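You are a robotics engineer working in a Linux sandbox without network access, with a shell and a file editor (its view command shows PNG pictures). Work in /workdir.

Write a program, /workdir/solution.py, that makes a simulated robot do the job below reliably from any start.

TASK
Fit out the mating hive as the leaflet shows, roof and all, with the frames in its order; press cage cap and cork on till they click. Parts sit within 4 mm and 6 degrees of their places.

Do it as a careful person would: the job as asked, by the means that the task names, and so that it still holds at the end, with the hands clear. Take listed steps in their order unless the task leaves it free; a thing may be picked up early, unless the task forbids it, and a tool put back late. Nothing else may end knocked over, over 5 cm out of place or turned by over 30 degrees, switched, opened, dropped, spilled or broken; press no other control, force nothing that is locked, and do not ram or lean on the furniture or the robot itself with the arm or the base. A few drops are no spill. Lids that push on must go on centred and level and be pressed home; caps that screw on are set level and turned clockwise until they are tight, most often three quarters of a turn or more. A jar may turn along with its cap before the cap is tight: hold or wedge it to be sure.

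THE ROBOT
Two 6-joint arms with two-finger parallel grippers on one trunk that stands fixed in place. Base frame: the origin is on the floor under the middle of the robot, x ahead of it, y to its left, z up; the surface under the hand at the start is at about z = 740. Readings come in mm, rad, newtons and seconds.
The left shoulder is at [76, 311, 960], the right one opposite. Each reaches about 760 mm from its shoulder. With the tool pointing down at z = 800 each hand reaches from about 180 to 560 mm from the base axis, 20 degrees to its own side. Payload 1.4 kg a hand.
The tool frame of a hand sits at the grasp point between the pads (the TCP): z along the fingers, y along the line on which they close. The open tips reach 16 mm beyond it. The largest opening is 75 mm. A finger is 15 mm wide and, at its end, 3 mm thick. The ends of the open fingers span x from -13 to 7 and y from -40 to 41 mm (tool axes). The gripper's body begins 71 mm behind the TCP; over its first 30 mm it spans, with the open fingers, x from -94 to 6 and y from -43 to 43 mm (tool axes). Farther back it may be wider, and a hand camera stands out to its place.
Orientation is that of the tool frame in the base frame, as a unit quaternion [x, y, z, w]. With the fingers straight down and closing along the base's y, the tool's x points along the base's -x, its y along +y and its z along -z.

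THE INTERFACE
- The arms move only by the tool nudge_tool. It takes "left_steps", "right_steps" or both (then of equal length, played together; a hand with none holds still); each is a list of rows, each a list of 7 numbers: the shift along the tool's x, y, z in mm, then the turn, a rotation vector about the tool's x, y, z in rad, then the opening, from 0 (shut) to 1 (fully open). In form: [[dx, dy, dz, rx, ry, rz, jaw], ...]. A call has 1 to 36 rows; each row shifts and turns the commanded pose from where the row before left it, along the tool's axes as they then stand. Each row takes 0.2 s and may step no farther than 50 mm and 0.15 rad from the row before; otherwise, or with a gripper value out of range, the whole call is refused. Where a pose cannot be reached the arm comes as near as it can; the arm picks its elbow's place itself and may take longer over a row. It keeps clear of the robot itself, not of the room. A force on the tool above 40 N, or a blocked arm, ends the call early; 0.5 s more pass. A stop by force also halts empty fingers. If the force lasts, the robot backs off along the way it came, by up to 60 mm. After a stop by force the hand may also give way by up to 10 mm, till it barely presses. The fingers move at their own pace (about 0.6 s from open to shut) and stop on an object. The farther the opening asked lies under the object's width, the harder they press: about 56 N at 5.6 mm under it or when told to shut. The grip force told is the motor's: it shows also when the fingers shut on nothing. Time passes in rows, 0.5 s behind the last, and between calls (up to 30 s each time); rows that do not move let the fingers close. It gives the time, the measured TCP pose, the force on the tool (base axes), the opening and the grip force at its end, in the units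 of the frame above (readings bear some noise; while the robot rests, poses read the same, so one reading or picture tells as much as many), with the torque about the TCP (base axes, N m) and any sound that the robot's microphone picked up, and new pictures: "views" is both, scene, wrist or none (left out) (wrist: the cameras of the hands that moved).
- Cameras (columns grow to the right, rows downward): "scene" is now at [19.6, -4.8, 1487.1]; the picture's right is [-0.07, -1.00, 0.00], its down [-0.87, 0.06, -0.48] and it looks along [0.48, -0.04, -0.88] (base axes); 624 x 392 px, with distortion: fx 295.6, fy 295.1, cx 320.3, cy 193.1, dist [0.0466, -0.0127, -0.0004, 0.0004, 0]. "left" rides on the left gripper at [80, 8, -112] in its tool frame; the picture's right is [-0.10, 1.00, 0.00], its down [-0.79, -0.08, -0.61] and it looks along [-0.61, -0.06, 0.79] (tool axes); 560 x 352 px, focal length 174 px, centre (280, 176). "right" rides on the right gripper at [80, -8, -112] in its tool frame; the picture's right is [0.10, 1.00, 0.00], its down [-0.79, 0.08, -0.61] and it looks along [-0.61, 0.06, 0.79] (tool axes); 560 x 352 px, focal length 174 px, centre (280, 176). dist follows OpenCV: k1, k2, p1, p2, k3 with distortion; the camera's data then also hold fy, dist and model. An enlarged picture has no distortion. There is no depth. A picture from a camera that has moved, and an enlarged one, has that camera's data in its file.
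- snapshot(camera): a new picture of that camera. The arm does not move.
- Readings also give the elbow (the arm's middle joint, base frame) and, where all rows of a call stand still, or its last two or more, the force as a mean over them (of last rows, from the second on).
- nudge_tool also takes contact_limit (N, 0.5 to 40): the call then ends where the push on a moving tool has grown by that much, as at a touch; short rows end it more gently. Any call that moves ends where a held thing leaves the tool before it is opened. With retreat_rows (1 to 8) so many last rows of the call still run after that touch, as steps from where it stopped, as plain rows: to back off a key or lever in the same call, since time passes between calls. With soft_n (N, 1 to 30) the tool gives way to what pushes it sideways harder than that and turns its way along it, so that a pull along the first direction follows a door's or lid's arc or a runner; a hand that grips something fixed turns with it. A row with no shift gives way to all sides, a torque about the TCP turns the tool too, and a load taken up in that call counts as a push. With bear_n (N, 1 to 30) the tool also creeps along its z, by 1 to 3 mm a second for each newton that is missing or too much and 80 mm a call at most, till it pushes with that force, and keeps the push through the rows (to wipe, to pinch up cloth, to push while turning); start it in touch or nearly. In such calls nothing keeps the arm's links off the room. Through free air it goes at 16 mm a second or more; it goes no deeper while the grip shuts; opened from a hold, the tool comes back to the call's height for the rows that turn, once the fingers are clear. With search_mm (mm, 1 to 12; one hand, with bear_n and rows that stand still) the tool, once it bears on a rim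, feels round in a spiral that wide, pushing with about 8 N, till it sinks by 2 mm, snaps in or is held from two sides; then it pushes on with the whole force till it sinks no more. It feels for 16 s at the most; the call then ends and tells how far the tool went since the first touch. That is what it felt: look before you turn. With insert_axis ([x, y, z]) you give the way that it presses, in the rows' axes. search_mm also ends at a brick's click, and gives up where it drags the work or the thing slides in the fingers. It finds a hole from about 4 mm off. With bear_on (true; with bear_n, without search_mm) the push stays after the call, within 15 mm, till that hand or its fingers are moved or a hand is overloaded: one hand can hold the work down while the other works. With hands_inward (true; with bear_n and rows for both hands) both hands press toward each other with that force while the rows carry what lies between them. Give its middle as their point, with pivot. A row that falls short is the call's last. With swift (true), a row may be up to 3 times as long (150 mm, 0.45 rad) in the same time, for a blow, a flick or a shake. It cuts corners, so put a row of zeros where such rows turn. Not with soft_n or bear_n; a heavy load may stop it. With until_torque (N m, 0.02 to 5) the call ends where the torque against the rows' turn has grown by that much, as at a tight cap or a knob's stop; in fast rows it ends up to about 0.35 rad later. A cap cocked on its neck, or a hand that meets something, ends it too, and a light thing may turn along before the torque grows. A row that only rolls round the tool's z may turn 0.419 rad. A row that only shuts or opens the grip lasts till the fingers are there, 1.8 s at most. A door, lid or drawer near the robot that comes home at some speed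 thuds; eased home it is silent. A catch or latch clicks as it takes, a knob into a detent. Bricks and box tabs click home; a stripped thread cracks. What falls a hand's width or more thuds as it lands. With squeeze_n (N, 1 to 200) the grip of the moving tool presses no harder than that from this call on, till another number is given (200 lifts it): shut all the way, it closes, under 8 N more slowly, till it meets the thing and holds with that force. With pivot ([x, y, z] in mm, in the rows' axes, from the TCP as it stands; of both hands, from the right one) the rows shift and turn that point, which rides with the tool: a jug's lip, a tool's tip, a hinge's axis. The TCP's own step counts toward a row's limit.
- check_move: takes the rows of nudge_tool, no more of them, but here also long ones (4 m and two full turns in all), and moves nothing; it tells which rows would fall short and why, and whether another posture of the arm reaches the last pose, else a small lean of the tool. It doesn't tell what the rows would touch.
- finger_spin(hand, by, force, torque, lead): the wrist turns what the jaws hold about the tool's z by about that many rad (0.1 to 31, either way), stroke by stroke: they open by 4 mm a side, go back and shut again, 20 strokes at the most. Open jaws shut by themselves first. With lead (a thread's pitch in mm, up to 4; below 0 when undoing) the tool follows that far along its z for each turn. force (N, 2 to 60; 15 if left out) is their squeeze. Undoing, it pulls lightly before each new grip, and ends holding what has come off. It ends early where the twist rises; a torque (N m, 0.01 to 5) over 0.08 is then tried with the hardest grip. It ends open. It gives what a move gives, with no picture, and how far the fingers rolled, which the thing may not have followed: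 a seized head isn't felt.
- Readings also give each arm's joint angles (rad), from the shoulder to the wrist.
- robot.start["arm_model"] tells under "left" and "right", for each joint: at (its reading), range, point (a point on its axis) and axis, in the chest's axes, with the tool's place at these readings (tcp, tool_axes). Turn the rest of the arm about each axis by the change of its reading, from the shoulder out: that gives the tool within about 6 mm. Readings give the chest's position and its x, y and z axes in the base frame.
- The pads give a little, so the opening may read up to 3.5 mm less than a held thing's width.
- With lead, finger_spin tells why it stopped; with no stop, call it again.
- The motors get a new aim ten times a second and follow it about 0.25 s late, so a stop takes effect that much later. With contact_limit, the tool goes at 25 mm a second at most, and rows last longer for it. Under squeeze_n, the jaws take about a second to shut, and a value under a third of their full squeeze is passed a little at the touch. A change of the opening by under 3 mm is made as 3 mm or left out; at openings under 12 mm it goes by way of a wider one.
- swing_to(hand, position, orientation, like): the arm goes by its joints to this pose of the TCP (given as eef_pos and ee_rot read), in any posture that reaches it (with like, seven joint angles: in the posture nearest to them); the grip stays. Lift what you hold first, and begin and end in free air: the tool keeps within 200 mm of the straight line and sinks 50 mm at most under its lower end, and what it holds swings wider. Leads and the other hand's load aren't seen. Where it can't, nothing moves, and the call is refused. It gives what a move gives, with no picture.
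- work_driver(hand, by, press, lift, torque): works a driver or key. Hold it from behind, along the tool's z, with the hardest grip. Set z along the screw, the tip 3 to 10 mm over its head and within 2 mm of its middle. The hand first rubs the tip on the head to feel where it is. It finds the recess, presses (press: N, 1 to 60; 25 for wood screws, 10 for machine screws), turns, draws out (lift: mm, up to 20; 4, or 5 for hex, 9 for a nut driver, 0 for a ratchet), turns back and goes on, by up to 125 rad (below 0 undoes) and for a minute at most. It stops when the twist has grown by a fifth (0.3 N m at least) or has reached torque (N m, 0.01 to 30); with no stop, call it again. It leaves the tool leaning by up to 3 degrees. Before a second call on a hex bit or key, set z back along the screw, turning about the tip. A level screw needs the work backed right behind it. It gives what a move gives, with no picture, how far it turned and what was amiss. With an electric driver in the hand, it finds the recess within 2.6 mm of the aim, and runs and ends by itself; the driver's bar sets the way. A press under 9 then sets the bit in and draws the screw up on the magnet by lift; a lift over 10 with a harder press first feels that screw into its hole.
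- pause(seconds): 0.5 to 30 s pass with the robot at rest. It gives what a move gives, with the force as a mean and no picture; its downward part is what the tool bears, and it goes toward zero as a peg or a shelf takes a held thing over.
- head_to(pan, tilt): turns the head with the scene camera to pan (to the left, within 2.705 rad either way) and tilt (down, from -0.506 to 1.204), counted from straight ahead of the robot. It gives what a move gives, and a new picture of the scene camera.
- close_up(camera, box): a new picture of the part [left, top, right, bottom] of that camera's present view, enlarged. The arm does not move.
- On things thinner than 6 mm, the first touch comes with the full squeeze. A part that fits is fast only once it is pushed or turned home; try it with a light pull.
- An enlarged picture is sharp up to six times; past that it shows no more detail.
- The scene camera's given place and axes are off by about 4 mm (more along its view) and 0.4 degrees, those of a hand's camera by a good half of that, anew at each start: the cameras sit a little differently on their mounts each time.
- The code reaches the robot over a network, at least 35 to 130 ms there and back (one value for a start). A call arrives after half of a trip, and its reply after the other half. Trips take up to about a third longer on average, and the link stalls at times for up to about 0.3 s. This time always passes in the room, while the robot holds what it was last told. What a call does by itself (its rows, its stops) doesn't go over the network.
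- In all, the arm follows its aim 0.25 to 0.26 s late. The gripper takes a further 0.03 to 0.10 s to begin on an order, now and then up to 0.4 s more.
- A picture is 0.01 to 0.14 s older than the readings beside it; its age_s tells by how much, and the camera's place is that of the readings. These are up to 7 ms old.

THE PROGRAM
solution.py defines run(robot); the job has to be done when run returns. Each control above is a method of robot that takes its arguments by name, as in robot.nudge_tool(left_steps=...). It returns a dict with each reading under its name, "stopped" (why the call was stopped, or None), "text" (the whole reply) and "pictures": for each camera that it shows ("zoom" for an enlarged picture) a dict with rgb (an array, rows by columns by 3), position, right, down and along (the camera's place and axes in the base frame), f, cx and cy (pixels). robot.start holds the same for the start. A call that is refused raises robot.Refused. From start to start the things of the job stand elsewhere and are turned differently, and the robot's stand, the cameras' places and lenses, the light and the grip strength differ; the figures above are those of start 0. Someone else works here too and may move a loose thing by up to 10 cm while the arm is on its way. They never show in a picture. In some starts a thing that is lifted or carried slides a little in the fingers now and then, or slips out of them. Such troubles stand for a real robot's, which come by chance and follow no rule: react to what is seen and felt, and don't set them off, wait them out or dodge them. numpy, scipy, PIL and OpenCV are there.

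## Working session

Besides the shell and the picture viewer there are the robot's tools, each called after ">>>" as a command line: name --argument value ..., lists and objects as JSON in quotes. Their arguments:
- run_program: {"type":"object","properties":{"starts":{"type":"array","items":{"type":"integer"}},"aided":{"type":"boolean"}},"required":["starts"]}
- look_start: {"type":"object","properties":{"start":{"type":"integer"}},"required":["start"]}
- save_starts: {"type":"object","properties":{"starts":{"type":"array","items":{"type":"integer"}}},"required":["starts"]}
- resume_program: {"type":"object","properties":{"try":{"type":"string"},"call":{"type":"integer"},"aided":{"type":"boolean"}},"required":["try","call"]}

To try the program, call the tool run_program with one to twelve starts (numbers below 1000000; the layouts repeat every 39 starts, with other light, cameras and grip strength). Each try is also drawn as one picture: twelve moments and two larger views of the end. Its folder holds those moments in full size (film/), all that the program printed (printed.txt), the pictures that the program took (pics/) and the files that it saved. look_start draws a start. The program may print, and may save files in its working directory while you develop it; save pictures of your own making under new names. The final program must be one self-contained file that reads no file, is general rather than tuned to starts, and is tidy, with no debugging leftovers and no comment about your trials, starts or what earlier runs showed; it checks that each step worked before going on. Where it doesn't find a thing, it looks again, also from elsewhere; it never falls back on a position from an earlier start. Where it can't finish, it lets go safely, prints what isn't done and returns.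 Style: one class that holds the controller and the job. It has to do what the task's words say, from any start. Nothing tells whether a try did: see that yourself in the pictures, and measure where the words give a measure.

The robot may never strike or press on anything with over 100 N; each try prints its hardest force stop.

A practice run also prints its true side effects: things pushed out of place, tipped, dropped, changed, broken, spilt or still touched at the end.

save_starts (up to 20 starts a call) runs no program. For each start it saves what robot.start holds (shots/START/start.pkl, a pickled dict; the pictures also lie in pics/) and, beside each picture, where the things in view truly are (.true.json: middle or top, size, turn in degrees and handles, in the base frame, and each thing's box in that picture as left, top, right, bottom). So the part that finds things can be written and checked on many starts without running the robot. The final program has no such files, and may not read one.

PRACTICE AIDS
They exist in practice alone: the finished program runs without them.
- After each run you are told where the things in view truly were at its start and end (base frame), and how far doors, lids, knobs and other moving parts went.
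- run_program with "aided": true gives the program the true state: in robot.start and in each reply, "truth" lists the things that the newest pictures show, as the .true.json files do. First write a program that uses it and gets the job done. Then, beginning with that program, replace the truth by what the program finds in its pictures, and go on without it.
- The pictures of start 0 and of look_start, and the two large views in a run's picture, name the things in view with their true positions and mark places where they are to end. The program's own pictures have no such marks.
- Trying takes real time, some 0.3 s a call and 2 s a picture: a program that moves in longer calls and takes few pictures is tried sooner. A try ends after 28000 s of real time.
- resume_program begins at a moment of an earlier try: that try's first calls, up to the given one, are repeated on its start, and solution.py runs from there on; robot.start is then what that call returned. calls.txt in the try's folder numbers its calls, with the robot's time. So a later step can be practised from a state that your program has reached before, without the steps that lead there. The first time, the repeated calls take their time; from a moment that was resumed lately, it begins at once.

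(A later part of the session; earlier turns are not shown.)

```bash
cd /workdir && cat src/60_plan.py src/62_slide.py
```

```text
# ---------------------------------------------------------------- clearances

ROBOT = body("robot", pose())


def gaps(balls, bodies, far=40.0):
    """Distance from each ball to the nearest body, up to a limit."""
    flat = np.array(balls.reshape(-1, 4).T, np.float32, order="C")
    points, radii, least = flat[:3], flat[3], np.full(flat.shape[1], far, np.float32)
    for thing in bodies:
        form, corners = thing.shape, np.float32(corners_of(thing))[..., None]
        near = np.flatnonzero(np.maximum(corners.min(0) - points, points - corners.max(0)).max(0) < least + radii)
        if len(near):
            local = np.float32(thing.at[:3, :3].T @ (points[:, near] - thing.at[:3, 3:]))
            offsets = np.abs(local[:, None] - np.float32(form.middles.T[..., None]))
            offsets[0, form.round] = np.hypot(offsets[0, form.round], offsets[1, form.round])
            offsets[1, form.round] = 0
            outside = offsets - np.float32(form.halves.T[..., None])
            distance = np.sqrt((np.maximum(outside, 0) ** 2).sum(0)) + np.minimum(outside.max(0), 0)
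            least[near] = np.minimum(least[near], distance.min(0) - radii[near])
    return least.reshape(balls.shape[:-1])


def over_table(balls):
    return (balls[..., 2] - balls[..., 3] - TABLE).min(-1)


def off_robot(balls):
    """How far the balls stay from where the robot's guard against itself begins."""
    return gaps(np.concatenate([balls[..., :3], balls[..., 3:].clip(20)], -1), [ROBOT]).min(-1)


@cache
def filling(kind):
    """Balls that fill a thing's outline."""
    form = SHAPES[kind]
    counts = np.ceil(2 * form.half / np.clip(form.half.max() / 3.5, 12, 30)).astype(int)
    cell = form.half / counts
    middles = np.array(list(product(*[np.linspace(-h, h, n) for h, n in zip(form.half - cell, counts)]))) + form.middle
    balls = np.c_[middles, np.full(len(middles), 0.8 * np.linalg.norm(cell))]
    return balls[gaps(balls, [body(kind, pose())]) < 0]


# ---------------------------------------------------------------- grasps

def all_round(middle, width, cost):
    return [(middle, np.array([np.cos(a), np.sin(a), 0]), width, cost) for a in np.arange(6) * np.pi / 6]


# Where the fingers may pinch a thing: the middle, the line of closing, the width, and how poor a hold it is.
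FRAME_PINCHES = [((0, 0, 87), X, 19, 0), ((0, 22, 87), X, 19, 1.5), ((0, 67, 89), Z, 10, 5), ((0, 54, 50), X, 19, 6)]
PINCHES = {
    "box": ([((x, 0, 120), X, 14.4, 0) for x in (-111.8, 111.8)]
            + [((x, y, 110), Y, 14.5, 1) for x in (-80, -10, 75) for y in (-72.7, 72.7)]),
    "guard": ([((0, -17, 47), X, 8, 0), ((0, -21, 52), X, 8, 0.5)]
              + [((side * x, -2, z), Y, 4, 0.5) for x, z in ((22, 46), (31, 38), (32, 48)) for side in (1, -1)]),
    "landing board": [((0, -30, 19), X, 14, 0), ((0, -30, 19), Y, 14, 0.3)],
    "foundation frame": FRAME_PINCHES, "brood frame": FRAME_PINCHES, "honey frame": FRAME_PINCHES,
    "feeder": [((0, 0, 84), X, 46, 0), ((21.25, 0, 82), X, 3.5, 0.5), ((21.25, -20, 82), X, 3.5, 1.5),
               ((21.25, 20, 82), X, 3.5, 1.5), ((0, 66, 89), Z, 10, 4)],
    "float": all_round((0, 0, 78), 11.4, 0) + all_round((0, 0, 40), 11.4, 1),
    "crown board": [((x, 0, 18), Y, 11, abs(x) / 20) for x in (-25, 0, 25)],
    "cage": ([((0, 0, 62), X, 18, 0), ((0, 13, 62), X, 18, 1), ((0, 0, 62), Y, 40, 0.5), ((0, 10, 40), X, 12, 1),
              ((0, 0, 30), Y, 34, 1)] + all_round((0, 0, 69), 11.4, 1)),
    "cap": [((0, 0, 8), X, 19, 0), ((0, 0, 6), Z, 12, 1)],
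    "cork": [((0, 0, 18), X, 35.6, 0), ((0, 0, 12), Z, 24, 1)],
    "roof": [((0, 0, 57), Y, 17, 0), ((14, 0, 57), Y, 17, 2)]}
PAD = np.array([(x, 0, z, 0) for x in np.arange(-5, 6, 2) for z in np.arange(-5, 16, 2)], float)
SPARE_OPENINGS = np.array([9, 15, 26])
BACKING = pose(np.outer([0, 14, 32, 55], -Z))
HANDS = list(SIDE)


@cache
def grasps_of(kind):
    """Tool poses in a thing's own axes that pinch it well; those that its symmetry makes alike share a row."""
    options = []
    for middle, axis, width, cost in PINCHES[kind]:
        for angle, flip, shallow in product(np.arange(30) * 12 * DEG, (1, -1), (1, 6, 10, 13)):
            along = carry(spin(axis, angle), X if axis[2] else Z)
            options.append((frame_of(middle - shallow * along, flip * axis, along), width, cost))
    tools, widths, costs = (np.array(column) for column in zip(*options))
    itself = [body(kind, pose())]
    own = gaps(carry_balls(tools[:, None] @ BACKING, hand_balls("left", widths[:, None] + 8)), itself, 4.0).min((1, 2))
    pads = PAD + np.multiply.outer(widths[:, None] / 2 - 1.2, [0, 1, 0, 0])
    area = 4 * (gaps(carry_balls(tools, pads), itself, 1.0) < 0).sum(1)
    keep = (own > 2) & (area >= 36)
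    tools = likenesses(kind) @ tools[keep, None]
    return Record(tools=tools.reshape(-1, 4, 4), alike=tools.shape[1], widths=np.repeat(widths[keep], tools.shape[1]),
                  costs=np.repeat(costs[keep] + (4 - own[keep]) / 2 + 130 / area[keep], tools.shape[1]))


def strain(room):
    """The cost of coming close to a joint's limit."""
    return np.where(room > 0.05, 2 * ((0.3 - room).clip(0) / 0.2) ** 2, np.inf)


def crowding(margin):
    """The cost of coming close to another thing."""
    return np.where(margin > 1, ((8 - margin).clip(0) / 4) ** 2, np.inf)


def rough_costs(grasps, ways):
    """For each way (poses of a thing, from its rest outward), hand and grasp: a cost that heeds only reach and table."""
    costs, heights = np.full((len(ways), 2, len(grasps.tools)), np.inf), {}
    for row, way in zip(costs, ways):
        level = way[0, 2].round(3).tobytes()
        if level not in heights:
            heights[level] = over_table(carry_balls(way[0] @ grasps.tools, hand_balls("left", grasps.widths + 9)))
        above = np.flatnonzero(heights[level] > 0.5)
        for side, hand in enumerate(HANDS):
            some = above[solve(hand, way[0] @ grasps.tools[above])[1] > 0.05]
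            tools = np.array([way[0] @ grasps.tools[some] @ BACKING[-1], *(way[[0, -1], None] @ grasps.tools[some])])
            row[side, some] = strain(solve(hand, tools)[1].min(0)) + grasps.costs[some] + 1 + tools[1, :, 2, 2]
    return costs


def exact_costs(tools, widths, way, hand, obstacles):
    """What nearness to other things adds to the cost of some grasps, and the best opening for each."""
    empty, laden = way[0] @ tools[:, None] @ BACKING, way @ tools[:, None]
    q, room = solve(hand, np.concatenate([empty, laden], 1))
    links = arm_balls(hand, q)[..., 4:, :]

    def hands(poses, spare):
        return carry_balls(poses, hand_balls(hand, widths[:, None] + spare))

    def clearance(balls):
        return gaps(balls, obstacles, 13.0).min((1, 2))

    margins = np.array([np.minimum(clearance(hands(empty, spare)), spare / 2) for spare in SPARE_OPENINGS])
    margin = np.minimum(margins.max(0), np.minimum(clearance(hands(laden, 0)), clearance(links) - 4))
    own = off_robot(np.concatenate([hands(np.concatenate([empty, laden], 1), 9), links], 2)).min(1)
    allowed = (own > 3) & (room.min(1) > 0.05) & (over_table(links).min(1) > 10)
    spare = SPARE_OPENINGS[(margins + 0.02 * SPARE_OPENINGS[:, None]).argmax(0)]
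    return np.where(allowed, crowding(margin) + (15 - own).clip(0) / 6, np.inf), widths + spare


def refine(costs, openings, merits, grasps, way, obstacles):
    """Makes the most promising rough costs (by hand and grasp) of a way exact; those then have an opening."""
    for side, hand in enumerate(HANDS):
        if not openings[side].any():
            some = np.flatnonzero(np.isfinite(costs[side]))
            balls = carry_balls(way[0] @ grasps.tools[some], hand_balls(hand, grasps.widths[some] + 9))
            costs[side, some[(gaps(balls, obstacles, 2.0).min(1) < 1) | (off_robot(balls) < 3)]] = np.inf
    merits = np.where(openings > 0, np.inf, costs + merits)
    sides, best = np.unravel_index(np.argsort(merits, axis=None)[:min(30, np.isfinite(merits).sum())], merits.shape)
    for side in set(sides):
        some = best[sides == side]
        extra, openings[side, some] = exact_costs(grasps.tools[some], grasps.widths[some], way, HANDS[side], obstacles)
        costs[side, some] += extra


def best_hold(grasps, way, obstacles, priors=0.0):
    """The hand and grasp that suit a way best, given what each costs beforehand; None if none will do."""
    costs = rough_costs(grasps, [way])[0] + priors
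    openings = np.zeros_like(costs)
    while np.isfinite(costs).any():
        side, index = np.unravel_index(costs.argmin(), costs.shape)
        if openings[side, index]:
            return Record(hand=HANDS[side], tool=grasps.tools[index], width=grasps.widths[index], leave=way, join=way,
                          openings=[openings[side, index]] * 2, cost=costs[side, index])
        refine(costs, openings, 0, grasps, way, obstacles)
    return None


def choose_moves(grasps, start, goals, stops, obstacles):
    """The best chain of moves that takes a thing from a way to one of the goals, by as few stops as will do.

    Each move tells the hand, the grasp, the ways that it leaves and joins, and the opening at both.
    """
    ways, count = [start, *goals], len(grasps.tools)
    ends = np.arange(1, len(ways))
    costs = rough_costs(grasps, ways).reshape(len(ways), -1, grasps.alike)
    openings = np.zeros_like(costs)

    def best_chain(length):
        layers = [np.array([0])] + [np.arange(ends[-1] + 1, len(ways))] * (length - 1) + [ends]
        least, reached, holding = costs.min(2), [np.zeros(1)], []
        for here, there in zip(layers, layers[1:]):
            holding.append((reached[-1][:, None] + least[here]).min(0))
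            reached.append((holding[-1] + least[there]).min(1))
        row, chain = ends[reached[-1].argmin()], []
        for layer, held, before in zip(layers[-2::-1], holding[::-1], reached[-2::-1]):
            hold = (held + least[row]).argmin()
            chain.insert(0, (layer[(before + least[layer, hold]).argmin()], row, hold))
            row = chain[0][0]
        return reached[-1].min(), chain

    def move(source, target, hold):
        options = [hold * grasps.alike + costs[row, hold].argmin() for row in (source, target)]
        first, second = (grasps.tools[option % count] for option in options)
        return Record(hand=HANDS[options[0] // count], tool=first, width=grasps.widths[options[0] % count],
                      leave=ways[source], join=ways[target] @ second @ inverse(first),
                      openings=[openings[row].ravel()[option] for row, option in zip((source, target), options)],
                      cost=costs[[source, target], hold].min(1).sum())

    for length in (1, 2, 3) if goals else ():
        if length == 2:
            more = stops() if np.isfinite(costs[0]).any() and np.isfinite(costs[1:]).any() else []
            if not more:
                break
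            ways += more
            costs = np.r_[costs, rough_costs(grasps, more).reshape(len(more), -1, grasps.alike)]
            openings = np.r_[openings, np.zeros_like(costs[-len(more):])]
        for _ in range(120):
            total, chain = best_chain(length)
            if np.isinf(total):
                break
            unsure = [(row, other) for *rows, hold in chain for row, other in (rows, rows[::-1])
                      if not openings[row, hold, costs[row, hold].argmin()]]
            if not unsure:
                return [move(*link) for link in chain]
            for row, other in unsure:
                merits = np.repeat(costs[other].min(1), grasps.alike).reshape(2, count)
                refine(costs[row].reshape(2, count), openings[row].reshape(2, count), merits, grasps, ways[row], obstacles)
    return None


def lifting_way(kind, at, obstacles):
    """Poses straight up from a thing's rest till it is clear of what stands around it."""
    heights = np.arange(30, 160, 14)
    clear = gaps(carry_balls(pose(np.outer(heights, Z)) @ at, filling(kind)), obstacles).min(1) > 5
    return pose(np.outer(np.linspace(0, heights[clear.argmax()], 4), Z)) @ at


def free_stops(kind, obstacles, kept_clear, ground):
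    """Ways to set a thing down where the table is free; ground holds the lines that bound the table."""
    spots = np.array(list(product(np.arange(230, 700, 20), np.arange(-560, 561, 20), [0])))
    yaws = np.arange(0, 2 * np.pi / len(likenesses(kind)), 30 * DEG)
    turned = spin(Z, yaws) @ rests_of(kind)[0]
    balls = carry_balls(pose(spots)[:, None] @ turned, filling(kind))
    inside = -(balls[..., :2] @ ground[:, :2].T + ground[:, 2]).max((-1, -2))
    room = np.minimum(gaps(balls, obstacles, 60.0).min(-1), gaps(balls, kept_clear, 60.0).min(-1) + 12)
    reach = np.min([np.abs(np.linalg.norm((spots - shoulder(hand))[:, :2], axis=1) - 400) for hand in HANDS], axis=0)
    merit = np.where((inside > 0) & (room > 15), room - (reach[:, None] - 80).clip(0) / 4, -np.inf)
    stops = []
    while np.isfinite(merit).any() and len(stops) < 120:
        best = merit.max(1).argmax()
        stops += [pose(np.outer([0, 12, 30], Z) + spots[best]) @ at for at in turned[np.isfinite(merit[best])]]
        merit[np.linalg.norm(spots - spots[best], axis=1) < 50] = -np.inf
    return stops


# ---------------------------------------------------------------- paths through free air

def span(hand, first, second):
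    """A measure (mm) of the way between two postures."""
    levers = np.array([480, 480, 400, 330, 300, 260])
    return np.linalg.norm((first - second) * levers, axis=-1)


def find_path(hand, start, end, clearance, dice):
    """Postures from start to end whose straight joins keep clear; clearance gives the margin of postures."""
    def clear(firsts, seconds):
        counts = (span(hand, firsts, seconds) / 18).astype(int) + 2
        join = np.repeat(np.arange(len(counts)), counts)
        shares = np.concatenate([np.linspace(0, 1, count) for count in counts])[:, None]
        postures = firsts[join] + shares * (seconds - firsts)[join]
        needed = np.minimum(*(margin + wanted / 140 * span(hand, postures, q) - 1.5 for margin, q in zip(at_ends, (start, end))))
        return np.bincount(join, clearance(postures) < needed.clip(max=wanted)) == 0

    def grow(tree):
        """Adds branches, mostly upward ones, to a list of paths."""
        stems = [tree[k] for k in dice.integers(len(tree), size=100)]
        tips = np.array([stem[-1] for stem in stems])
        tools, wander = forward(hand, tips), dice.uniform(0, 1, (100, 1)) ** 2
        turned = pose(turn=0.45 * wander * dice.normal(size=(100, 3))) @ tools
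        turned[:, :3, 3] = tools[:, :3, 3] + 80 * wander * dice.normal(size=(100, 3)) + np.outer(dice.uniform(0, 180, 100), Z)
        postures, room = solve(hand, turned)
        postures[room < 0.06] = tips[room < 0.06] + 0.15 * dice.normal(size=((room < 0.06).sum(), 6))
        good = (solve(hand, forward(hand, postures))[1] > 0.06) & clear(tips, postures)
        tree += [np.r_[stems[k], postures[[k]]] for k in np.flatnonzero(good)]

    def length(path):
        return span(hand, path[:-1], path[1:]).sum() + 40 * len(path)

    def shortened(path):
        skip = np.flatnonzero(clear(np.tile(path[0], (len(path) - 1, 1)), path[1:])).max(initial=0) + 1
        return np.r_[path[:1], shortened(path[skip:])] if skip < len(path) - 1 else path[[0, -1]]

    at_ends, outs, ins = clearance(np.array([start, end])), [start[None]], [end[None]]
    for wanted in (28, 28, 28, 28, 14, 14, 14, 7, 7, 7, 7):
        firsts, seconds = (np.array([path[-1] for path in tree]) for tree in (outs, ins))
        joins = span(hand, firsts[:, None], seconds)
        totals = np.add.outer(*([length(path) for path in tree] for tree in (outs, ins))) + joins
        some = np.r_[np.argsort(totals, axis=None)[:30], np.argsort(joins, axis=None)[:20], dice.permutation(joins.size)[:25]]
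        for batch in np.array_split(sorted(set(some), key=totals.item), len(some) // 15 + 1):
            first, second = np.unravel_index(batch, totals.shape)
            for k in np.flatnonzero(clear(firsts[first], seconds[second]))[:1]:
                return shortened(np.r_[outs[first[k]], ins[second[k]][::-1]])
        grow(outs)
        grow(ins)
    return None


# ---------------------------------------------------------------- sliding things over the table

RUBS = {"box": 6.0, "roof": 2.5}  # the force (N) that it takes
PUSHER = np.linspace((0, 0, 11, 4), (-19, 0, -23, 14), 18)  # balls that stand for the shut fingers
STRIDE = 2.5
SHOVABLE = ("guard", "landing board", "roof", "crown board")


def wrench_at(points, forces):
    return np.concatenate(np.broadcast_arrays(forces, np.cross(points, forces)), -1)


def drag_loads(kind, poses, points):
    """The wrench (base axes) that a hand must give at each of some points to slide a thing through poses."""
    feet = carry(poses, SHAPES[kind].hull)
    rubs = RUBS[kind] * unit(np.gradient(feet, axis=0)) * [1, 1, 0]
    twisting = np.cross(feet - points[:, None], rubs).mean(1) * Z
    return wrench_at(points, rubs.mean(1)) + np.c_[0 * twisting, twisting]


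def choose_stroke(kind, route, obstacles):
    """The hold that takes a thing farthest along a route; None if there is none."""
    grasps = grasps_of(kind)
    for count in np.unique(np.ceil(len(route) * np.array([0.1, 0.2, 0.3, 0.4, 0.5, 0.65, 0.8, 1])).astype(int).clip(2))[::-1]:
        way = route[:count]
        hold = best_hold(grasps, way, obstacles, rough_costs(grasps, [way[::-1]])[0])
        if hold:
            return hold
    return None


def shoved(thing, tools, directions, strides):
    """The poses that a thing takes while shut fingers move level from tool poses; NaN once they ride over or under it."""
    form, count = thing.shape, len(tools)
    at, poses, each = np.tile(thing.at, (count, 1, 1)), [], np.arange(count)
    gyration = 0.55 * np.linalg.norm(form.half[:2] if thing.at[2, 2] > 0.9 else form.half)
    for stride in range(1, strides + 1):
        balls = carry(tools, PUSHER[:, :3]) + stride * STRIDE * directions[:, None]
        local = ((balls - at[:, None, :3, 3]) @ at[:, :3, :3])[:, :, None]
        toward = (local.clip(form.middles - form.halves, form.middles + form.halves) - local).reshape(count, -1, 3)
        depths = np.repeat(PUSHER[:, 3], len(form.pieces)) - np.linalg.norm(toward, axis=-1)
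        deepest = np.nan_to_num(depths).argmax(1)
        depth, toward = depths[each, deepest].clip(0), (at[:, :3, :3] @ toward[each, deepest, :, None])[..., 0]
        normal, middle = unit(toward), carry(at, form.middle)
        level = np.hypot(normal[:, 0], normal[:, 1])
        lever = np.cross(Z, balls[each, deepest // len(form.pieces)] + toward - middle) / gyration
        sticking = directions - lever * ((lever * directions).sum(1) / (1 + (lever ** 2).sum(1)))[:, None]
        facing, wanted = (np.arctan2(v[:, 1], v[:, 0]) for v in (normal, sticking))
        angle = facing + wrap(wanted - facing).clip(-0.4, 0.4)
        force = np.c_[np.cos(angle), np.sin(angle), 0 * angle]
        twist = (lever * force).sum(1)
        amount = depth / ((force + lever * twist[:, None]) * normal).sum(1).clip(0.2)
        amount[(depth > 0) & ((level < 0.4) | (normal[:, 2] > 0.25))] = np.nan
        at = pose(middle + amount[:, None] * force, np.outer(np.nan_to_num(amount * twist / gyration), Z)) @ pose(-middle) @ at
        poses.append(at)
    return np.array(poses)


def choose_shove(thing, grasps, useful, obstacles, dice):
    """A level stroke of the shut fingers that brings a thing nearer to where one of the useful grasps can take it.

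    useful tells for each hand which grasps those are. Gives None if no stroke helps.
    """
    side = min((side for side in (0, 1) if useful[side].any()),
               key=lambda side: np.linalg.norm(middle_of(thing) - shoulder(HANDS[side])))
    hand, corners, count = HANDS[side], corners_of(thing), 30000
    some = dice.permutation(np.flatnonzero(useful[side]))[:40]
    fingers = hand_balls(hand, 0)

    def graspable(poses, heeded=()):
        tools = poses[..., None, :, :] @ grasps.tools[some]
        margin = 100 * solve(hand, tools)[1].clip(max=0.3)
        if heeded:
            balls = carry_balls(tools, hand_balls(hand, grasps.widths[some] + 9))
            margin = np.minimum(margin, np.minimum(gaps(balls, heeded).min(-1), off_robot(balls)) + 15)
        return margin.max(-1)

    tips = dice.uniform(corners.min(0) + [-20, -20, 4], corners.max(0) + [20, 20, -5], (count, 3))
    azimuths = np.arctan2(*(tips - shoulder(hand)).T[1::-1]) + dice.uniform(-0.5, 0.5, count)
    tools = (pose(tips) @ spin(Z, azimuths) @ spin(Y, np.pi - dice.uniform(0, 66 * DEG, count))
             @ spin(Z, dice.uniform(-1.8, 1.8, count)) @ pose(-14.5 * Z))
    tools = tools[(solve(hand, tools)[1] > 0.05) & (np.abs(gaps(carry_balls(tools, PUSHER), [thing]).min(1) - 9) < 3)][:4000]
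    balls = carry_balls(tools[:, None] @ BACKING, fingers)
    clear = np.minimum(gaps(balls, [*obstacles, thing], 6.0).min((1, 2)) - 2, over_table(balls[:, 0]))
    tools = np.repeat(tools[clear > 2][:400], 4, axis=0)
    if not len(tools):
        return None
    directions = carry(spin(Z, dice.uniform(0, 2 * np.pi, len(tools))), X)
    outcomes = np.array([shoved(thing, tools @ pose(error), directions, 40)[7::8]
                         for error in ((0, 0, 0), (2.5, 2.5, -4), (-2.5, -2.5, -2))])
    moved = np.abs(outcomes - thing.at).max((-1, -2)).min(0) > 0.05
    lengths, strokes = np.nonzero(moved)
    merits = graspable(outcomes[:, lengths, strokes]).mean(0) - 1.5 * lengths
    room = gaps(carry_balls(thing.at, filling(thing.kind)), obstacles).min().clip(max=5) - 1
    best, start = None, graspable(thing.at, obstacles)
    for merit, length, stroke in sorted(zip(merits, lengths, strokes), reverse=True)[:1500]:
        if merit < (best.merit if best else start + 2):
            break
        way = pose(np.outer(np.linspace(0, 8 * STRIDE * (length + 1), 6), directions[stroke])) @ tools[stroke]
        poses, balls = outcomes[:, :length + 1, stroke], carry_balls(np.r_[way, way[-1] @ BACKING], fingers)
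        if (solve(hand, way)[1].min() > 0.04 and min(gaps(balls, obstacles, 6.0).min(), off_robot(balls).min()) > 5
                and gaps(carry_balls(poses, filling(thing.kind)), obstacles).min() > room):
            merit = graspable(poses[:, -1], obstacles).mean() - 1.5 * length
            if merit > (best.merit if best else start + 2):
                best = Record(hand=hand, way=way, end=poses[0, -1], merit=merit)
    return best


# ---------------------------------------------------------------- where the box should stand

CLEARING = {"roof": 40, "crown board": 25, "guard": 12, "landing board": 8, "cage": 7, "feeder": 6, "float": 5, "cap": 4, "cork": 4}


def turned_about(thing):
    """Ways of a thing as it lies, were it turned all round at a handy place."""
    level = pose(middle_of(thing) * [-1, -1, 0]) @ thing.at
    return pose((400, 300, 0), np.outer(np.arange(12) * 30 * DEG, Z))[:, None] @ np.array([level, level])


def needs_of(things):
    """For each part still to be fitted: its way in the box's axes, the grasps that suit it, and what it costs to get them."""
    needs, fitted = [], {"box": body("box", pose())}
    for part in STEPS:
        thing, way, grasps = things.get(part.name), fitted[part.base].at @ part.way, grasps_of(part.kind)
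        if thing and not thing.base:
            farther = np.linalg.norm([middle_of(thing) - shoulder(hand) for hand in HANDS], axis=1)
            handover = np.where(farther > farther.min(), np.inf if np.linalg.norm(thing.shape.half) > 120 else 14, 0)
            pickable = np.isfinite(rough_costs(grasps, turned_about(body(part.kind, rests_of(part.kind)[0])))).any((0, 1))
            costs = np.minimum(rough_costs(grasps, [pose(upward(0, 30)) @ thing.at])[0],
                               np.where(pickable, handover[:, None] + 8 + grasps.costs, np.inf))
            costs = np.repeat(costs.reshape(2, -1, grasps.alike).min(2), grasps.alike, axis=1)
            some = np.flatnonzero(np.isfinite(costs).any(0))
            margins = gaps(carry_balls(way[0] @ grasps.tools[some], hand_balls("left", grasps.widths[some] + 9)),
                           fitted.values()).min(1)
            costs[:, some] += crowding(margins)
            some = np.random.default_rng(0).permutation(some[margins > 1])[:200]
            needs.append(Record(way=way, priors=costs[:, some], fitted=list(fitted.values()), grasps=Record(
                tools=grasps.tools[some], widths=grasps.widths[some], costs=grasps.costs[some])))
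        fitted[part.name] = body(part.kind, fitted[part.base].at @ part.seat)
    return needs


def floor_gaps(kind, poses, thing):
    """How far a thing stands from the floor that another one would cover in some poses."""
    middle, half = SHAPES[kind].middle[:2], SHAPES[kind].half[:2]
    balls = carry_balls(thing.at, filling(thing.kind))
    balls = balls[balls[:, 2] < TABLE + 150]
    outside = np.abs(carry(inverse(poses), balls[:, :3])[..., :2] - middle) - half
    return (np.linalg.norm(outside.clip(0), axis=-1) + outside.max(-1).clip(max=0) - balls[:, 3]).min(-1)


def smoothed(route):
    """A route with its corners rounded off."""
    fine = np.concatenate([route[:1]] + [between(a, b, np.array([0.5, 1])) for a, b in zip(route, route[1:])])
    return np.array([fine[0], *[between(a, b, 0.5) for a, b in zip(fine, fine[2:])], fine[-1]])


def choose_stand(things, ground):
    """A route for the box to where its parts can be fitted best, and the things in its way; None if there is none."""
    box = things["box"]
    others = [thing for thing in things.values() if thing is not box and not thing.base]
    offsets = np.stack(np.meshgrid(np.arange(-9, 5), np.arange(-6, 7), np.arange(30), indexing="ij"), -1)
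    numbers = np.arange(offsets[..., 0].size).reshape(offsets.shape[:3])
    offsets, start = offsets.reshape(-1, 3), numbers[9, 6, 0]
    poses = pose(box.at[:3, 3] + offsets * [20, 20, 0], np.outer(heading(box.at) + 12 * DEG * offsets[:, 2], Z))
    apart = np.array([floor_gaps("box", poses, thing) for thing in others])
    blocked = apart < np.minimum(apart[:, [start]] - 1, 7)
    prices = np.array([CLEARING.get(thing.kind, 1000) for thing in others])
    feet = carry(poses, box.shape.hull)
    off_table = ((feet[..., :2] @ ground[:, :2].T + ground[:, 2]).max((1, 2)) > 15) | (feet[..., 0].min(1) < 225)
    links = []
    for shift in product((-1, 0, 1), repeat=3):
        ends = np.roll(numbers, shift, (0, 1, 2)).ravel()
        lengths = 0.01 + 0.3 * np.linalg.norm(shift) + prices @ (blocked[:, ends] & ~blocked) + 1000 * off_table[ends]
        links.append(np.c_[lengths, numbers.ravel(), ends][np.abs(offsets[ends] - offsets)[:, :2].max(1) < 2])
    lengths, *pairs = np.concatenate(links).T
    totals, before = dijkstra(csr_matrix((lengths, np.array(pairs, int))), indices=start, return_predecessors=True)
    totals += 4 * (totals > 0) + prices @ np.array([floor_gaps("apron", poses, thing) < 0 for thing in others])
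    nodes, needs = np.flatnonzero((totals < 100) & (offsets.sum(1) % 2 == 0)), needs_of(things)

    def rough(need, nodes):
        return (rough_costs(need.grasps, poses[nodes, None] @ need.way) + need.priors).min((1, 2), initial=np.inf)

    for need in needs:
        totals[nodes] += rough(need, nodes)
        nodes = nodes[totals[nodes] < totals[nodes].min(initial=np.inf) + 40]
    lasting, best, least = [thing for thing in others if CLEARING.get(thing.kind, 1000) > 20], None, np.inf
    for node in sorted(nodes, key=totals.__getitem__)[:60]:
        for need in needs:
            if totals[node] < least and need.way[0, 2, 3] < 60 and need.way[0, 1, 3] < -60:
                hive = [body(thing.kind, poses[node] @ thing.at) for thing in need.fitted]
                hold = best_hold(need.grasps, poses[node] @ need.way, lasting + hive, need.priors)
                totals[node] += hold.cost - rough(need, [node])[0] if hold else np.inf
        if totals[node] < least:
            best, least = node, totals[node]
    if best is None:
        return None
    route = [best]
    while route[0] != start:
        route.insert(0, before[route[0]])
    return Record(route=poses[route], blockers=[thing for thing, hit in zip(others, blocked[:, route].any(1)) if hit], cost=least)
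```

```bash
cd /workdir && cat src/68_control.py src/70_robot.py src/72_look.py
```

```text
# ---------------------------------------------------------------- steering a soft arm
# An arm's error has 18 parts: each joint's fixed offset and passing drift, then its camera's shift and turn.

SLACK = np.array([0.25, 1.1, 0.9, 1.1, 0.8, 0.85]) * DEG  # how far friction holds each joint behind its aim
JUMP = np.array([0.1, 0.17, 0.2, 0.27, 0.13, 0.12]) * DEG  # how unevenly each joint slips
STIFFNESS = np.array([80e3, 80e3, 80e3, 10e3, 10e3, 10e3])  # N mm a rad
DRIFT = 0.25 * DEG
ERROR_SPREADS = np.r_[np.array([1.0, 1.8, 2.0, 2.2, 2.0, 2.2]) * DEG, np.full(6, DRIFT), 2, 2, 2, np.full(3, 0.3 * DEG)]
JOINT_CHOICES = np.array(list(product((0, 1), repeat=6)), float)


def joints_of(reply, hand):
    q, side = reply[hand + "_joint angles"], SIDE[hand]
    return np.array([-side * q[0], q[1], q[3], q[4], side * (q[5] - np.pi / 2), -side * q[6]])


def new_arm(hand, start):
    q = joints_of(start, hand)
    usual = solve(hand, pose((400, 150 * SIDE[hand], 820), (0, np.pi, 0)))[0]
    tip = np.c_[point_rates(hand, usual, forward(hand, usual)[:3, 3])[:3], np.zeros((3, 12))]
    return Record(hand=hand, q=q, aim=q, slack=SLACK.copy(), sag=np.zeros(6), jaw=FULL_OPENING, opening=FULL_OPENING,
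                  mount=inverse(forward(hand, q)) @ camera_pose(start["pictures"][hand]), error=np.zeros(18),
                  doubt=np.linalg.inv(np.diag(ERROR_SPREADS ** -2.0) + tip.T @ tip / 7 ** 2), table=TABLE_TONE,
                  lens=view_of(start["pictures"][hand], pose()), parked=False, calibrated=False,
                  held=None, width=0.0, grip=None, first_grip=None, origin=None, way_out=[])


def offsets_of(arm):
    return arm.error[:6] + arm.error[6:12]


def tool_of(arm):
    return forward(arm.hand, arm.q + offsets_of(arm))


def eye_of(arm):
    return tool_of(arm) @ arm.mount @ pose(arm.error[12:15], arm.error[15:])


def note_posture(arm, q):
    """Takes new joint readings; the drift of a joint that has moved is no longer known."""
    kept = np.r_[np.ones(6), np.exp(-np.abs(q - arm.q) / 0.15), np.ones(6)]
    arm.q, arm.error = q, arm.error * kept
    arm.doubt = arm.doubt * np.outer(kept, kept) + np.diag((1 - kept ** 2) * DRIFT ** 2 + (0.015 * ERROR_SPREADS) ** 2)


def eye_play(arm):
    """The twists by which a hand's camera may be off, and the arm's error that goes with each."""
    joints = joint_twists(arm.hand, arm.q + offsets_of(arm))
    rates = np.c_[joints, joints, freedoms(eye_of(arm), np.ones(6))]
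    twists = np.linalg.cholesky(rates @ arm.doubt @ rates.T)
    return twists, np.linalg.solve(twists, rates @ arm.doubt).T


def point_rates(hand, q, point):
    """How each joint shifts a point that rides on the tool, and how it turns the tool."""
    twists = joint_twists(hand, q)
    return np.r_[twists[:3] + np.cross(twists[3:].T, point).T, twists[3:]]


def within_limits(aims):
    return np.clip(aims, np.maximum(JOINT_LOW + 0.012, [-9, -9, ELBOW_CRANK + 0.1, -9, -9, -9]), JOINT_HIGH - 0.012)


def rows_through(poses, jaw):
    """Rows for nudge_tool that lead through poses."""
    rows = []
    for start, end in zip(poses, poses[1:]):
        count = int(max(np.linalg.norm(end[:3, 3] - start[:3, 3]) / 48, np.linalg.norm(turn_of(inverse(start) @ end)) / 0.145))
        marks = between(start, end, np.linspace(0, 1, count + 2))
        steps = inverse(marks[:-1]) @ marks[1:]
        rows += np.c_[steps[:, :3, 3], turn_of(steps), np.full(count + 1, jaw / FULL_OPENING)].tolist()
    return rows


def paced(hand, path, speed):
    """A posture for each row along a path, at a speed in mm a row, easing in and out."""
    lengths = np.r_[0, np.cumsum(span(hand, path[:-1], path[1:]) + 1e-6)]
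    tools = forward(hand, path)
    travel = max(np.linalg.norm(np.diff(tools[:, :3, 3], axis=0), axis=1).sum(), 0.6 * lengths[-1])
    count = int(travel / speed) + 2
    strides = np.minimum(np.arange(count) + 0.8, np.arange(count)[::-1] + 0.5).clip(max=2.5)
    marks = np.cumsum(strides) / strides.sum() * lengths[-1]
    return np.array([np.interp(marks, lengths, angles) for angles in path.T]).T


def aims_for(arm, path):
    """Aims that run ahead of a path by as much as friction holds the joints back; and how each joint ends."""
    reached, senses = arm.q, [np.zeros(6)]
    for q in path:
        moved = np.abs(q - reached) > 0.0014
        senses.append(np.where(moved, np.sign(q - reached), senses[-1]))
        reached = np.where(moved, q, reached)
    senses = np.array(senses[1:] + senses[-1:])
    leads = np.where(senses == 0, 0.6 * (arm.aim - arm.q - arm.sag), senses * arm.slack)
    leads[0] *= 0.75
    return np.r_[[arm.q], path] + arm.sag + leads, senses[-1]


def give(hand, q, wrench):
    """How far the aim must lie beyond a posture for the tool to exert a wrench."""
    return wrench @ joint_twists(hand, q) / STIFFNESS


def no_loads(tools):
    return np.zeros((len(tools), 6))


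def clicked(heard):
    return "snap" in heard or "click" in heard


def correction(arm, goal, point, weights):
    """The weighted miss of a point on the tool, and an aim that mends it with the joints that suit best."""
    at = tool_of(arm)
    miss = weights @ np.r_[carry(goal, point) - carry(at, point), turn_of(goal @ inverse(at))]
    rates = weights @ point_rates(arm.hand, arm.q + offsets_of(arm), carry(at, point))
    chosen = rates * JOINT_CHOICES[:, None]
    turns = np.linalg.solve(np.swapaxes(chosen, 1, 2) @ chosen + 60 * np.eye(6), (miss @ chosen)[..., None])[..., 0]
    left = ((miss - turns @ rates.T) ** 2).sum(1) + 0.5 * JOINT_CHOICES @ ((rates * JUMP) ** 2).sum(0)
    turn, lead = turns[1 + left[1:].argmin()], arm.aim - arm.q - arm.sag
    sense = np.sign(turn)
    lead = np.where(sense == 0, 0.6 * lead, np.where(lead * sense > 0.6 * arm.slack, lead, 0.7 * sense * arm.slack))
    return np.linalg.norm(miss), arm.q + turn + arm.sag + lead


def miss_weights(axis, along, radius):
    """Weights for a miss: less along an axis than across it, and a turn counts by how far it moves a radius."""
    weights = np.diag([1.0, 1, 1, radius, radius, radius])
    weights[:3, :3] -= (1 - along) * np.outer(axis, axis)
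    return weights


# ---------------------------------------------------------------- the controller and the job

PARKING = {hand: pose((130, 560 * side, 1000), (0, np.pi, 0)) for hand, side in SIDE.items()}
OVERVIEW = np.array([(300, 640, TABLE), (300, -660, TABLE), (190, 0, TABLE), (800, 0, TABLE + 90)])
TABLE_SPOTS = np.array(list(product(np.arange(230, 830, 25), np.arange(-575, 576, 25), [TABLE + 10])))
LARGE = ("box", "roof", "crown board", "leaflet", "foundation frame", "honey frame", "brood frame", "second brood frame",
         "rack", "feeder", "parts block")
SMALL = ("cap", "cork", "landing board", "float", "cage", "guard")
KINDS = {name: name for name in LARGE + SMALL} | {part.name: part.kind for part in STEPS}


class HiveFitter:
    """Keeps track of the arms and of the things on the table, and fits out the hive.

    A move that goes wrong raises RuntimeError; the job then frees its hands, looks again and plans anew.
    """

    def __init__(self, robot):
        self.robot = robot
        self.arms = {hand: new_arm(hand, robot.start) for hand in HANDS}
        self.head = None
        self.things = {}
        self.ground = None
        self.at_hand = None
        self.clicked = set()
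        self.heard = ""
        self.dice = np.random.default_rng(0)

    def obstacles(self, *but):
        return [thing for thing in self.things.values() if not any(thing is other for other in but)]

    def riders(self, base):
        """A thing and all that has been fitted on it."""
        return [base] + [rider for thing in self.things.values() if thing.base == base.name for rider in self.riders(thing)]

    def shift(self, thing, at):
        change = at @ inverse(thing.at)
        for rider in self.riders(thing):
            rider.at = change @ rider.at

    # ------------------------------------------------------------ moving

    def order(self, control, **arguments):
        """Calls one of the robot's controls and takes in the readings."""
        try:
            reply = getattr(self.robot, control)(**arguments)
        except self.robot.Refused as refusal:
            raise RuntimeError(f"{control} was refused: {refusal}") from refusal
        for hand, arm in self.arms.items():
            if hand + "_opening" in reply:
                note_posture(arm, joints_of(reply, hand))
                arm.opening = reply[hand + "_opening"]
                if arm.held:
                    arm.held.at = tool_of(arm) @ arm.grip
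        self.heard += "".join(line for line in reply.get("text", "").splitlines() if line.startswith("heard"))
        return reply

    def swing(self, arm, aim):
        at = forward(arm.hand, aim)
        self.order("swing_to", hand=arm.hand, position=at[:3, 3].tolist(),
                   orientation=Rotation.from_matrix(at[:3, :3]).as_quat().tolist())
        arm.aim = aim

    def relax(self, arm):
        """Sets an arm's aim to where it is, so that it presses on nothing."""
        self.swing(arm, within_limits(arm.q + arm.sag))

    def nudge(self, arm, aims, **options):
        aims = within_limits(aims)
        rows = rows_through(forward(arm.hand, np.r_[[arm.aim], aims]), arm.jaw)
        arm.aim, arm.parked = aims[-1], False
        for first in range(0, len(rows), 36):
            reply = self.order("nudge_tool", **{arm.hand + "_steps": rows[first:first + 36]}, **options)
            if reply["stopped"]:
                self.relax(arm)
                raise RuntimeError(f"the {arm.hand} arm was {reply['stopped']}")

    def drive(self, arm, path, speed, loads=None):
        """Leads an arm along postures. loads gives the wrenches for tool poses in touch; in free air it learns its lag."""
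        start = arm.q
        path = paced(arm.hand, np.r_[[start], path - offsets_of(arm)], speed)
        aims, senses = aims_for(arm, path)
        if loads:
            path = np.r_[[start], path] + offsets_of(arm)
            aims += [give(arm.hand, q, wrench) for q, wrench in zip(path, loads(forward(arm.hand, path)))]
        self.nudge(arm, aims)
        if not loads:
            lag = (arm.aim - arm.q - arm.sag - senses * arm.slack) * (senses * (arm.q - start) > 0.03)
            arm.slack = (arm.slack + 0.1 * senses * lag).clip(0.5 * SLACK, 2 * SLACK)
            arm.sag = arm.sag + (0.5 if arm.held else 0.1) * lag

    def glide(self, arm, poses, speed=12, loads=None):
        """Leads the tool in straight lines through poses."""
        corners = [tool_of(arm), *poses]
        line = np.concatenate([between(a, b, np.linspace(0, 1, 7)[1:]) for a, b in zip(corners, corners[1:])])
        path, room = solve(arm.hand, line)
        if room.min() < -0.04:
            raise RuntimeError(f"the {arm.hand} arm doesn't reach")
        self.drive(arm, path, speed, loads)

    def settle(self, arm, goal, point, weights, within, tries=5):
        """Corrects the arm till a point on the tool is where the goal would put it."""
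        for _ in range(tries):
            miss, aim = correction(arm, goal, point, weights)
            if miss < within:
                return
            self.nudge(arm, [(arm.aim + aim) / 2, aim])

    def travel(self, arm, goal, opening=None):
        """Takes the tool through free air to a pose, the other arm out of its way."""
        if goal is not PARKING[arm.hand]:
            self.park(self.arms[OTHER[arm.hand]])
        arm.jaw = arm.jaw if opening is None else min(opening, FULL_OPENING)
        own, obstacles = hand_balls(arm.hand, max(arm.opening, arm.jaw)), self.obstacles(arm.held)
        if arm.held:
            own = np.r_[own, carry_balls(arm.grip, filling(arm.held.kind))]

        def clearance(postures):
            balls = np.concatenate([carry_balls(forward(arm.hand, postures), own),
                                    arm_balls(arm.hand, postures)[..., 3:, :]], -2)
            sides = (780 - np.abs(balls[..., 1]) - balls[..., 3]).min(-1)
            return np.min([gaps(balls, obstacles).min(-1), over_table(balls), off_robot(balls) + 12, sides], axis=0)

        end, room = solve(arm.hand, goal)
        path = find_path(arm.hand, arm.q + offsets_of(arm), end, clearance, self.dice) if room > -0.02 else None
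        if path is None:
            raise RuntimeError(f"the {arm.hand} arm finds no way")
        self.drive(arm, np.concatenate([np.linspace(a, b, 6)[1:] for a, b in zip(path, path[1:])]), 26 if arm.held else 34)

    def park(self, arm):
        if not arm.parked:
            self.travel(arm, PARKING[arm.hand])
            arm.parked = True

    def set_jaws(self, arm, opening):
        arm.jaw = min(opening, FULL_OPENING)
        self.nudge(arm, [arm.aim] * 2)

    # ------------------------------------------------------------ looking

    def blind_balls(self):
        return np.concatenate([np.r_[carry_balls(tool_of(arm), hand_balls(hand, arm.opening)) + [0, 0, 0, 2],
                                     arm_balls(hand, arm.q + offsets_of(arm)) + [0, 0, 0, 12]]
                               for hand, arm in self.arms.items()])

    def hand_view(self, arm, focus=None):
        """A picture from a hand, enlarged around some points if they are given."""
        arm.lens.at = eye_of(arm)
        if focus is None:
            picture = self.order("snapshot", camera=arm.hand)["pictures"][arm.hand]
        else:
            picture = self.order("close_up", camera=arm.hand, box=box_around(arm.lens, focus, 1.5, 3.2))["pictures"]["zoom"]
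        view = view_of(picture, eye_of(arm), self.blind_balls())
        view.table = arm.table = balance(view, arm.table)
        view.play, view.errors = eye_play(arm)
        return view

    def head_view(self, focus):
        """A picture from the head, enlarged around some points."""
        picture = self.order("close_up", camera="scene", box=box_around(self.head, focus, 2, 6))["pictures"]["zoom"]
        view = view_of(picture, self.head.at, self.blind_balls())
        view.table = balance(view, self.head.table)
        view.play = freedoms(view.at, [1.5, 1.5, 1.5, 0.12 * DEG, 0.12 * DEG, 0.12 * DEG])
        return view

    def match(self, views, carrier=None, unsure=None, loose=None, width=1):
        """Fits the views' cameras and the things in them to each other; the first view is the carrier's.

        An unsure thing may have slid, a loose one may also be tilted or raised; width widens all that.
        What the views don't bear out stays as it was known.
        """
        def distance(thing):
            least = np.inf
            for view in views:
                pixels, depth = project(view, np.r_[corners_of(thing), [middle_of(thing)]])
                least = min(least, depth[(depth > 20) & ((pixels > 0) & (pixels < view.size)).all(1)].min(initial=np.inf) / view.f)
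            return least

        held = carrier and carrier.held
        chief = [thing for thing in (held, unsure, loose) if thing]
        others = sorted((thing for thing in self.obstacles(*chief) if thing.kind != "leaflet"), key=distance)
        wanted = chief + [thing for thing in others[:8] if distance(thing) < 2.5]
        play = [([view] + [held] * bool(held and view is views[0]), view.play) for view in views]
        for thing in wanted:
            radius = np.linalg.norm(thing.shape.half)
            if thing is held:
                play.append(([thing], width * freedoms(tool_of(carrier), [2.5, 1.2, 2.5, 1.5 * DEG, 4 * DEG, 1.5 * DEG])))
            elif thing is loose:
                play.append(([thing], width * freedoms(pose(middle_of(thing)), [2.5, 2.5, 2.5] + [min(2.5 / radius, 0.06)] * 3)))
            else:
                spread = 3 * width if thing is unsure else 0.4 if thing.base else 0.8
                play.append((self.riders(thing), on_table(thing, spread, spread / radius)[1]))
        before = [thing.at for thing in wanted]
        result = fit(views, list(self.things.values()), wanted, play)
        for thing, at in zip(wanted, before):
            if support(result, thing) < 0.2 and not thing.base:
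                self.shift(thing, at)
        return result

    def best_match(self, views, trials, judge):
        """Tries ways to match views, each from what was known, till one is well borne out; keeps the best."""
        members = [*views, *self.things.values()]
        known, best = [member.at for member in members], None
        for prepare in trials:
            for member, at in zip(members, known):
                member.at = at
            result = prepare()
            result.merit, result.poses = judge(result), [member.at for member in members]
            best = result if not best or result.merit > best.merit + 0.03 else best
            if best.merit > WELL_BORNE:
                break
        for member, at in zip(members, best.poses):
            member.at = at
        return best

    def look(self, arm, focus=None, unsure=None, loose=None, guesses=(), with_head=False):
        """Takes a picture from a hand and learns from it where the hand, its load and the things around are.

        guesses are other poses that the unsure or loose thing may have. Gives the fit.
        """
        views, chief = [self.hand_view(arm, focus)], unsure or loose
        if with_head:
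            views.append(self.head_view(np.concatenate([corners_of(thing) for thing in (arm.held, chief) if thing])))

        def trial(width, at=None):
            if at is not None:
                self.shift(chief, at)
            if arm.held:
                arm.held.at = tool_of(arm) @ arm.first_grip
            return self.match(views, arm, unsure, loose, width)

        def judge(result):
            return np.mean([support(result, thing) for thing in (arm.held, chief) if thing] or [support(result)])

        trials = [partial(trial, 1), *[partial(trial, 1, at) for at in guesses], partial(trial, 3)]
        result = self.best_match(views, trials, judge)
        if support(result) > 0.2:
            errors, arm.calibrated = views[0].errors, True
            arm.error = arm.error + errors @ result.amounts[:6]
            arm.doubt = arm.doubt - 0.9 * errors @ (np.eye(6) - result.covariance[:6, :6]) @ errors.T
        if arm.held:
            if support(result, arm.held) > 0.25:
                arm.grip = inverse(tool_of(arm)) @ arm.held.at
            if mismatch(arm.held.kind, arm.grip, arm.first_grip) > 8:
                arm.first_grip = arm.grip
            arm.held.at = tool_of(arm) @ arm.grip
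        result.views = views
        return result

    def sight(self, arm, thing, **options):
        """Looks at a thing that the hand is about to work on; it may have been moved meanwhile."""
        before = thing.at
        result = self.look(arm, unsure=thing, **options)
        if support(result, thing) < WELL_BORNE and not thing.base:
            self.refind(thing, result.views, 125)
        if mismatch(thing.kind, thing.at, before) > 22:
            raise RuntimeError(f"the {thing.name} isn't where it was")

    def refind(self, thing, views, reach):
        """Searches views for a thing that has slid from its known place; gives how well its pose is then borne out."""
        others, centre = self.obstacles(*self.riders(thing)), pose(middle_of(thing) * [1, 1, 0])
        rest = spin(Z, -heading(thing.at)) @ inverse(centre) @ thing.at
        known = credit(proof(views, others + [thing], thing))
        found = search(views, others, thing.kind, [rest], centre[:2, 3], (reach, reach))
        if found and credit(found.proof) > max(known + 0.08, 0.3):
            turns = found.at @ likenesses(thing.kind)
            self.shift(thing, turns[np.linalg.norm(turn_of(turns @ inverse(thing.at)), axis=1).argmin()])
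            return credit(found.proof)
        return known
```

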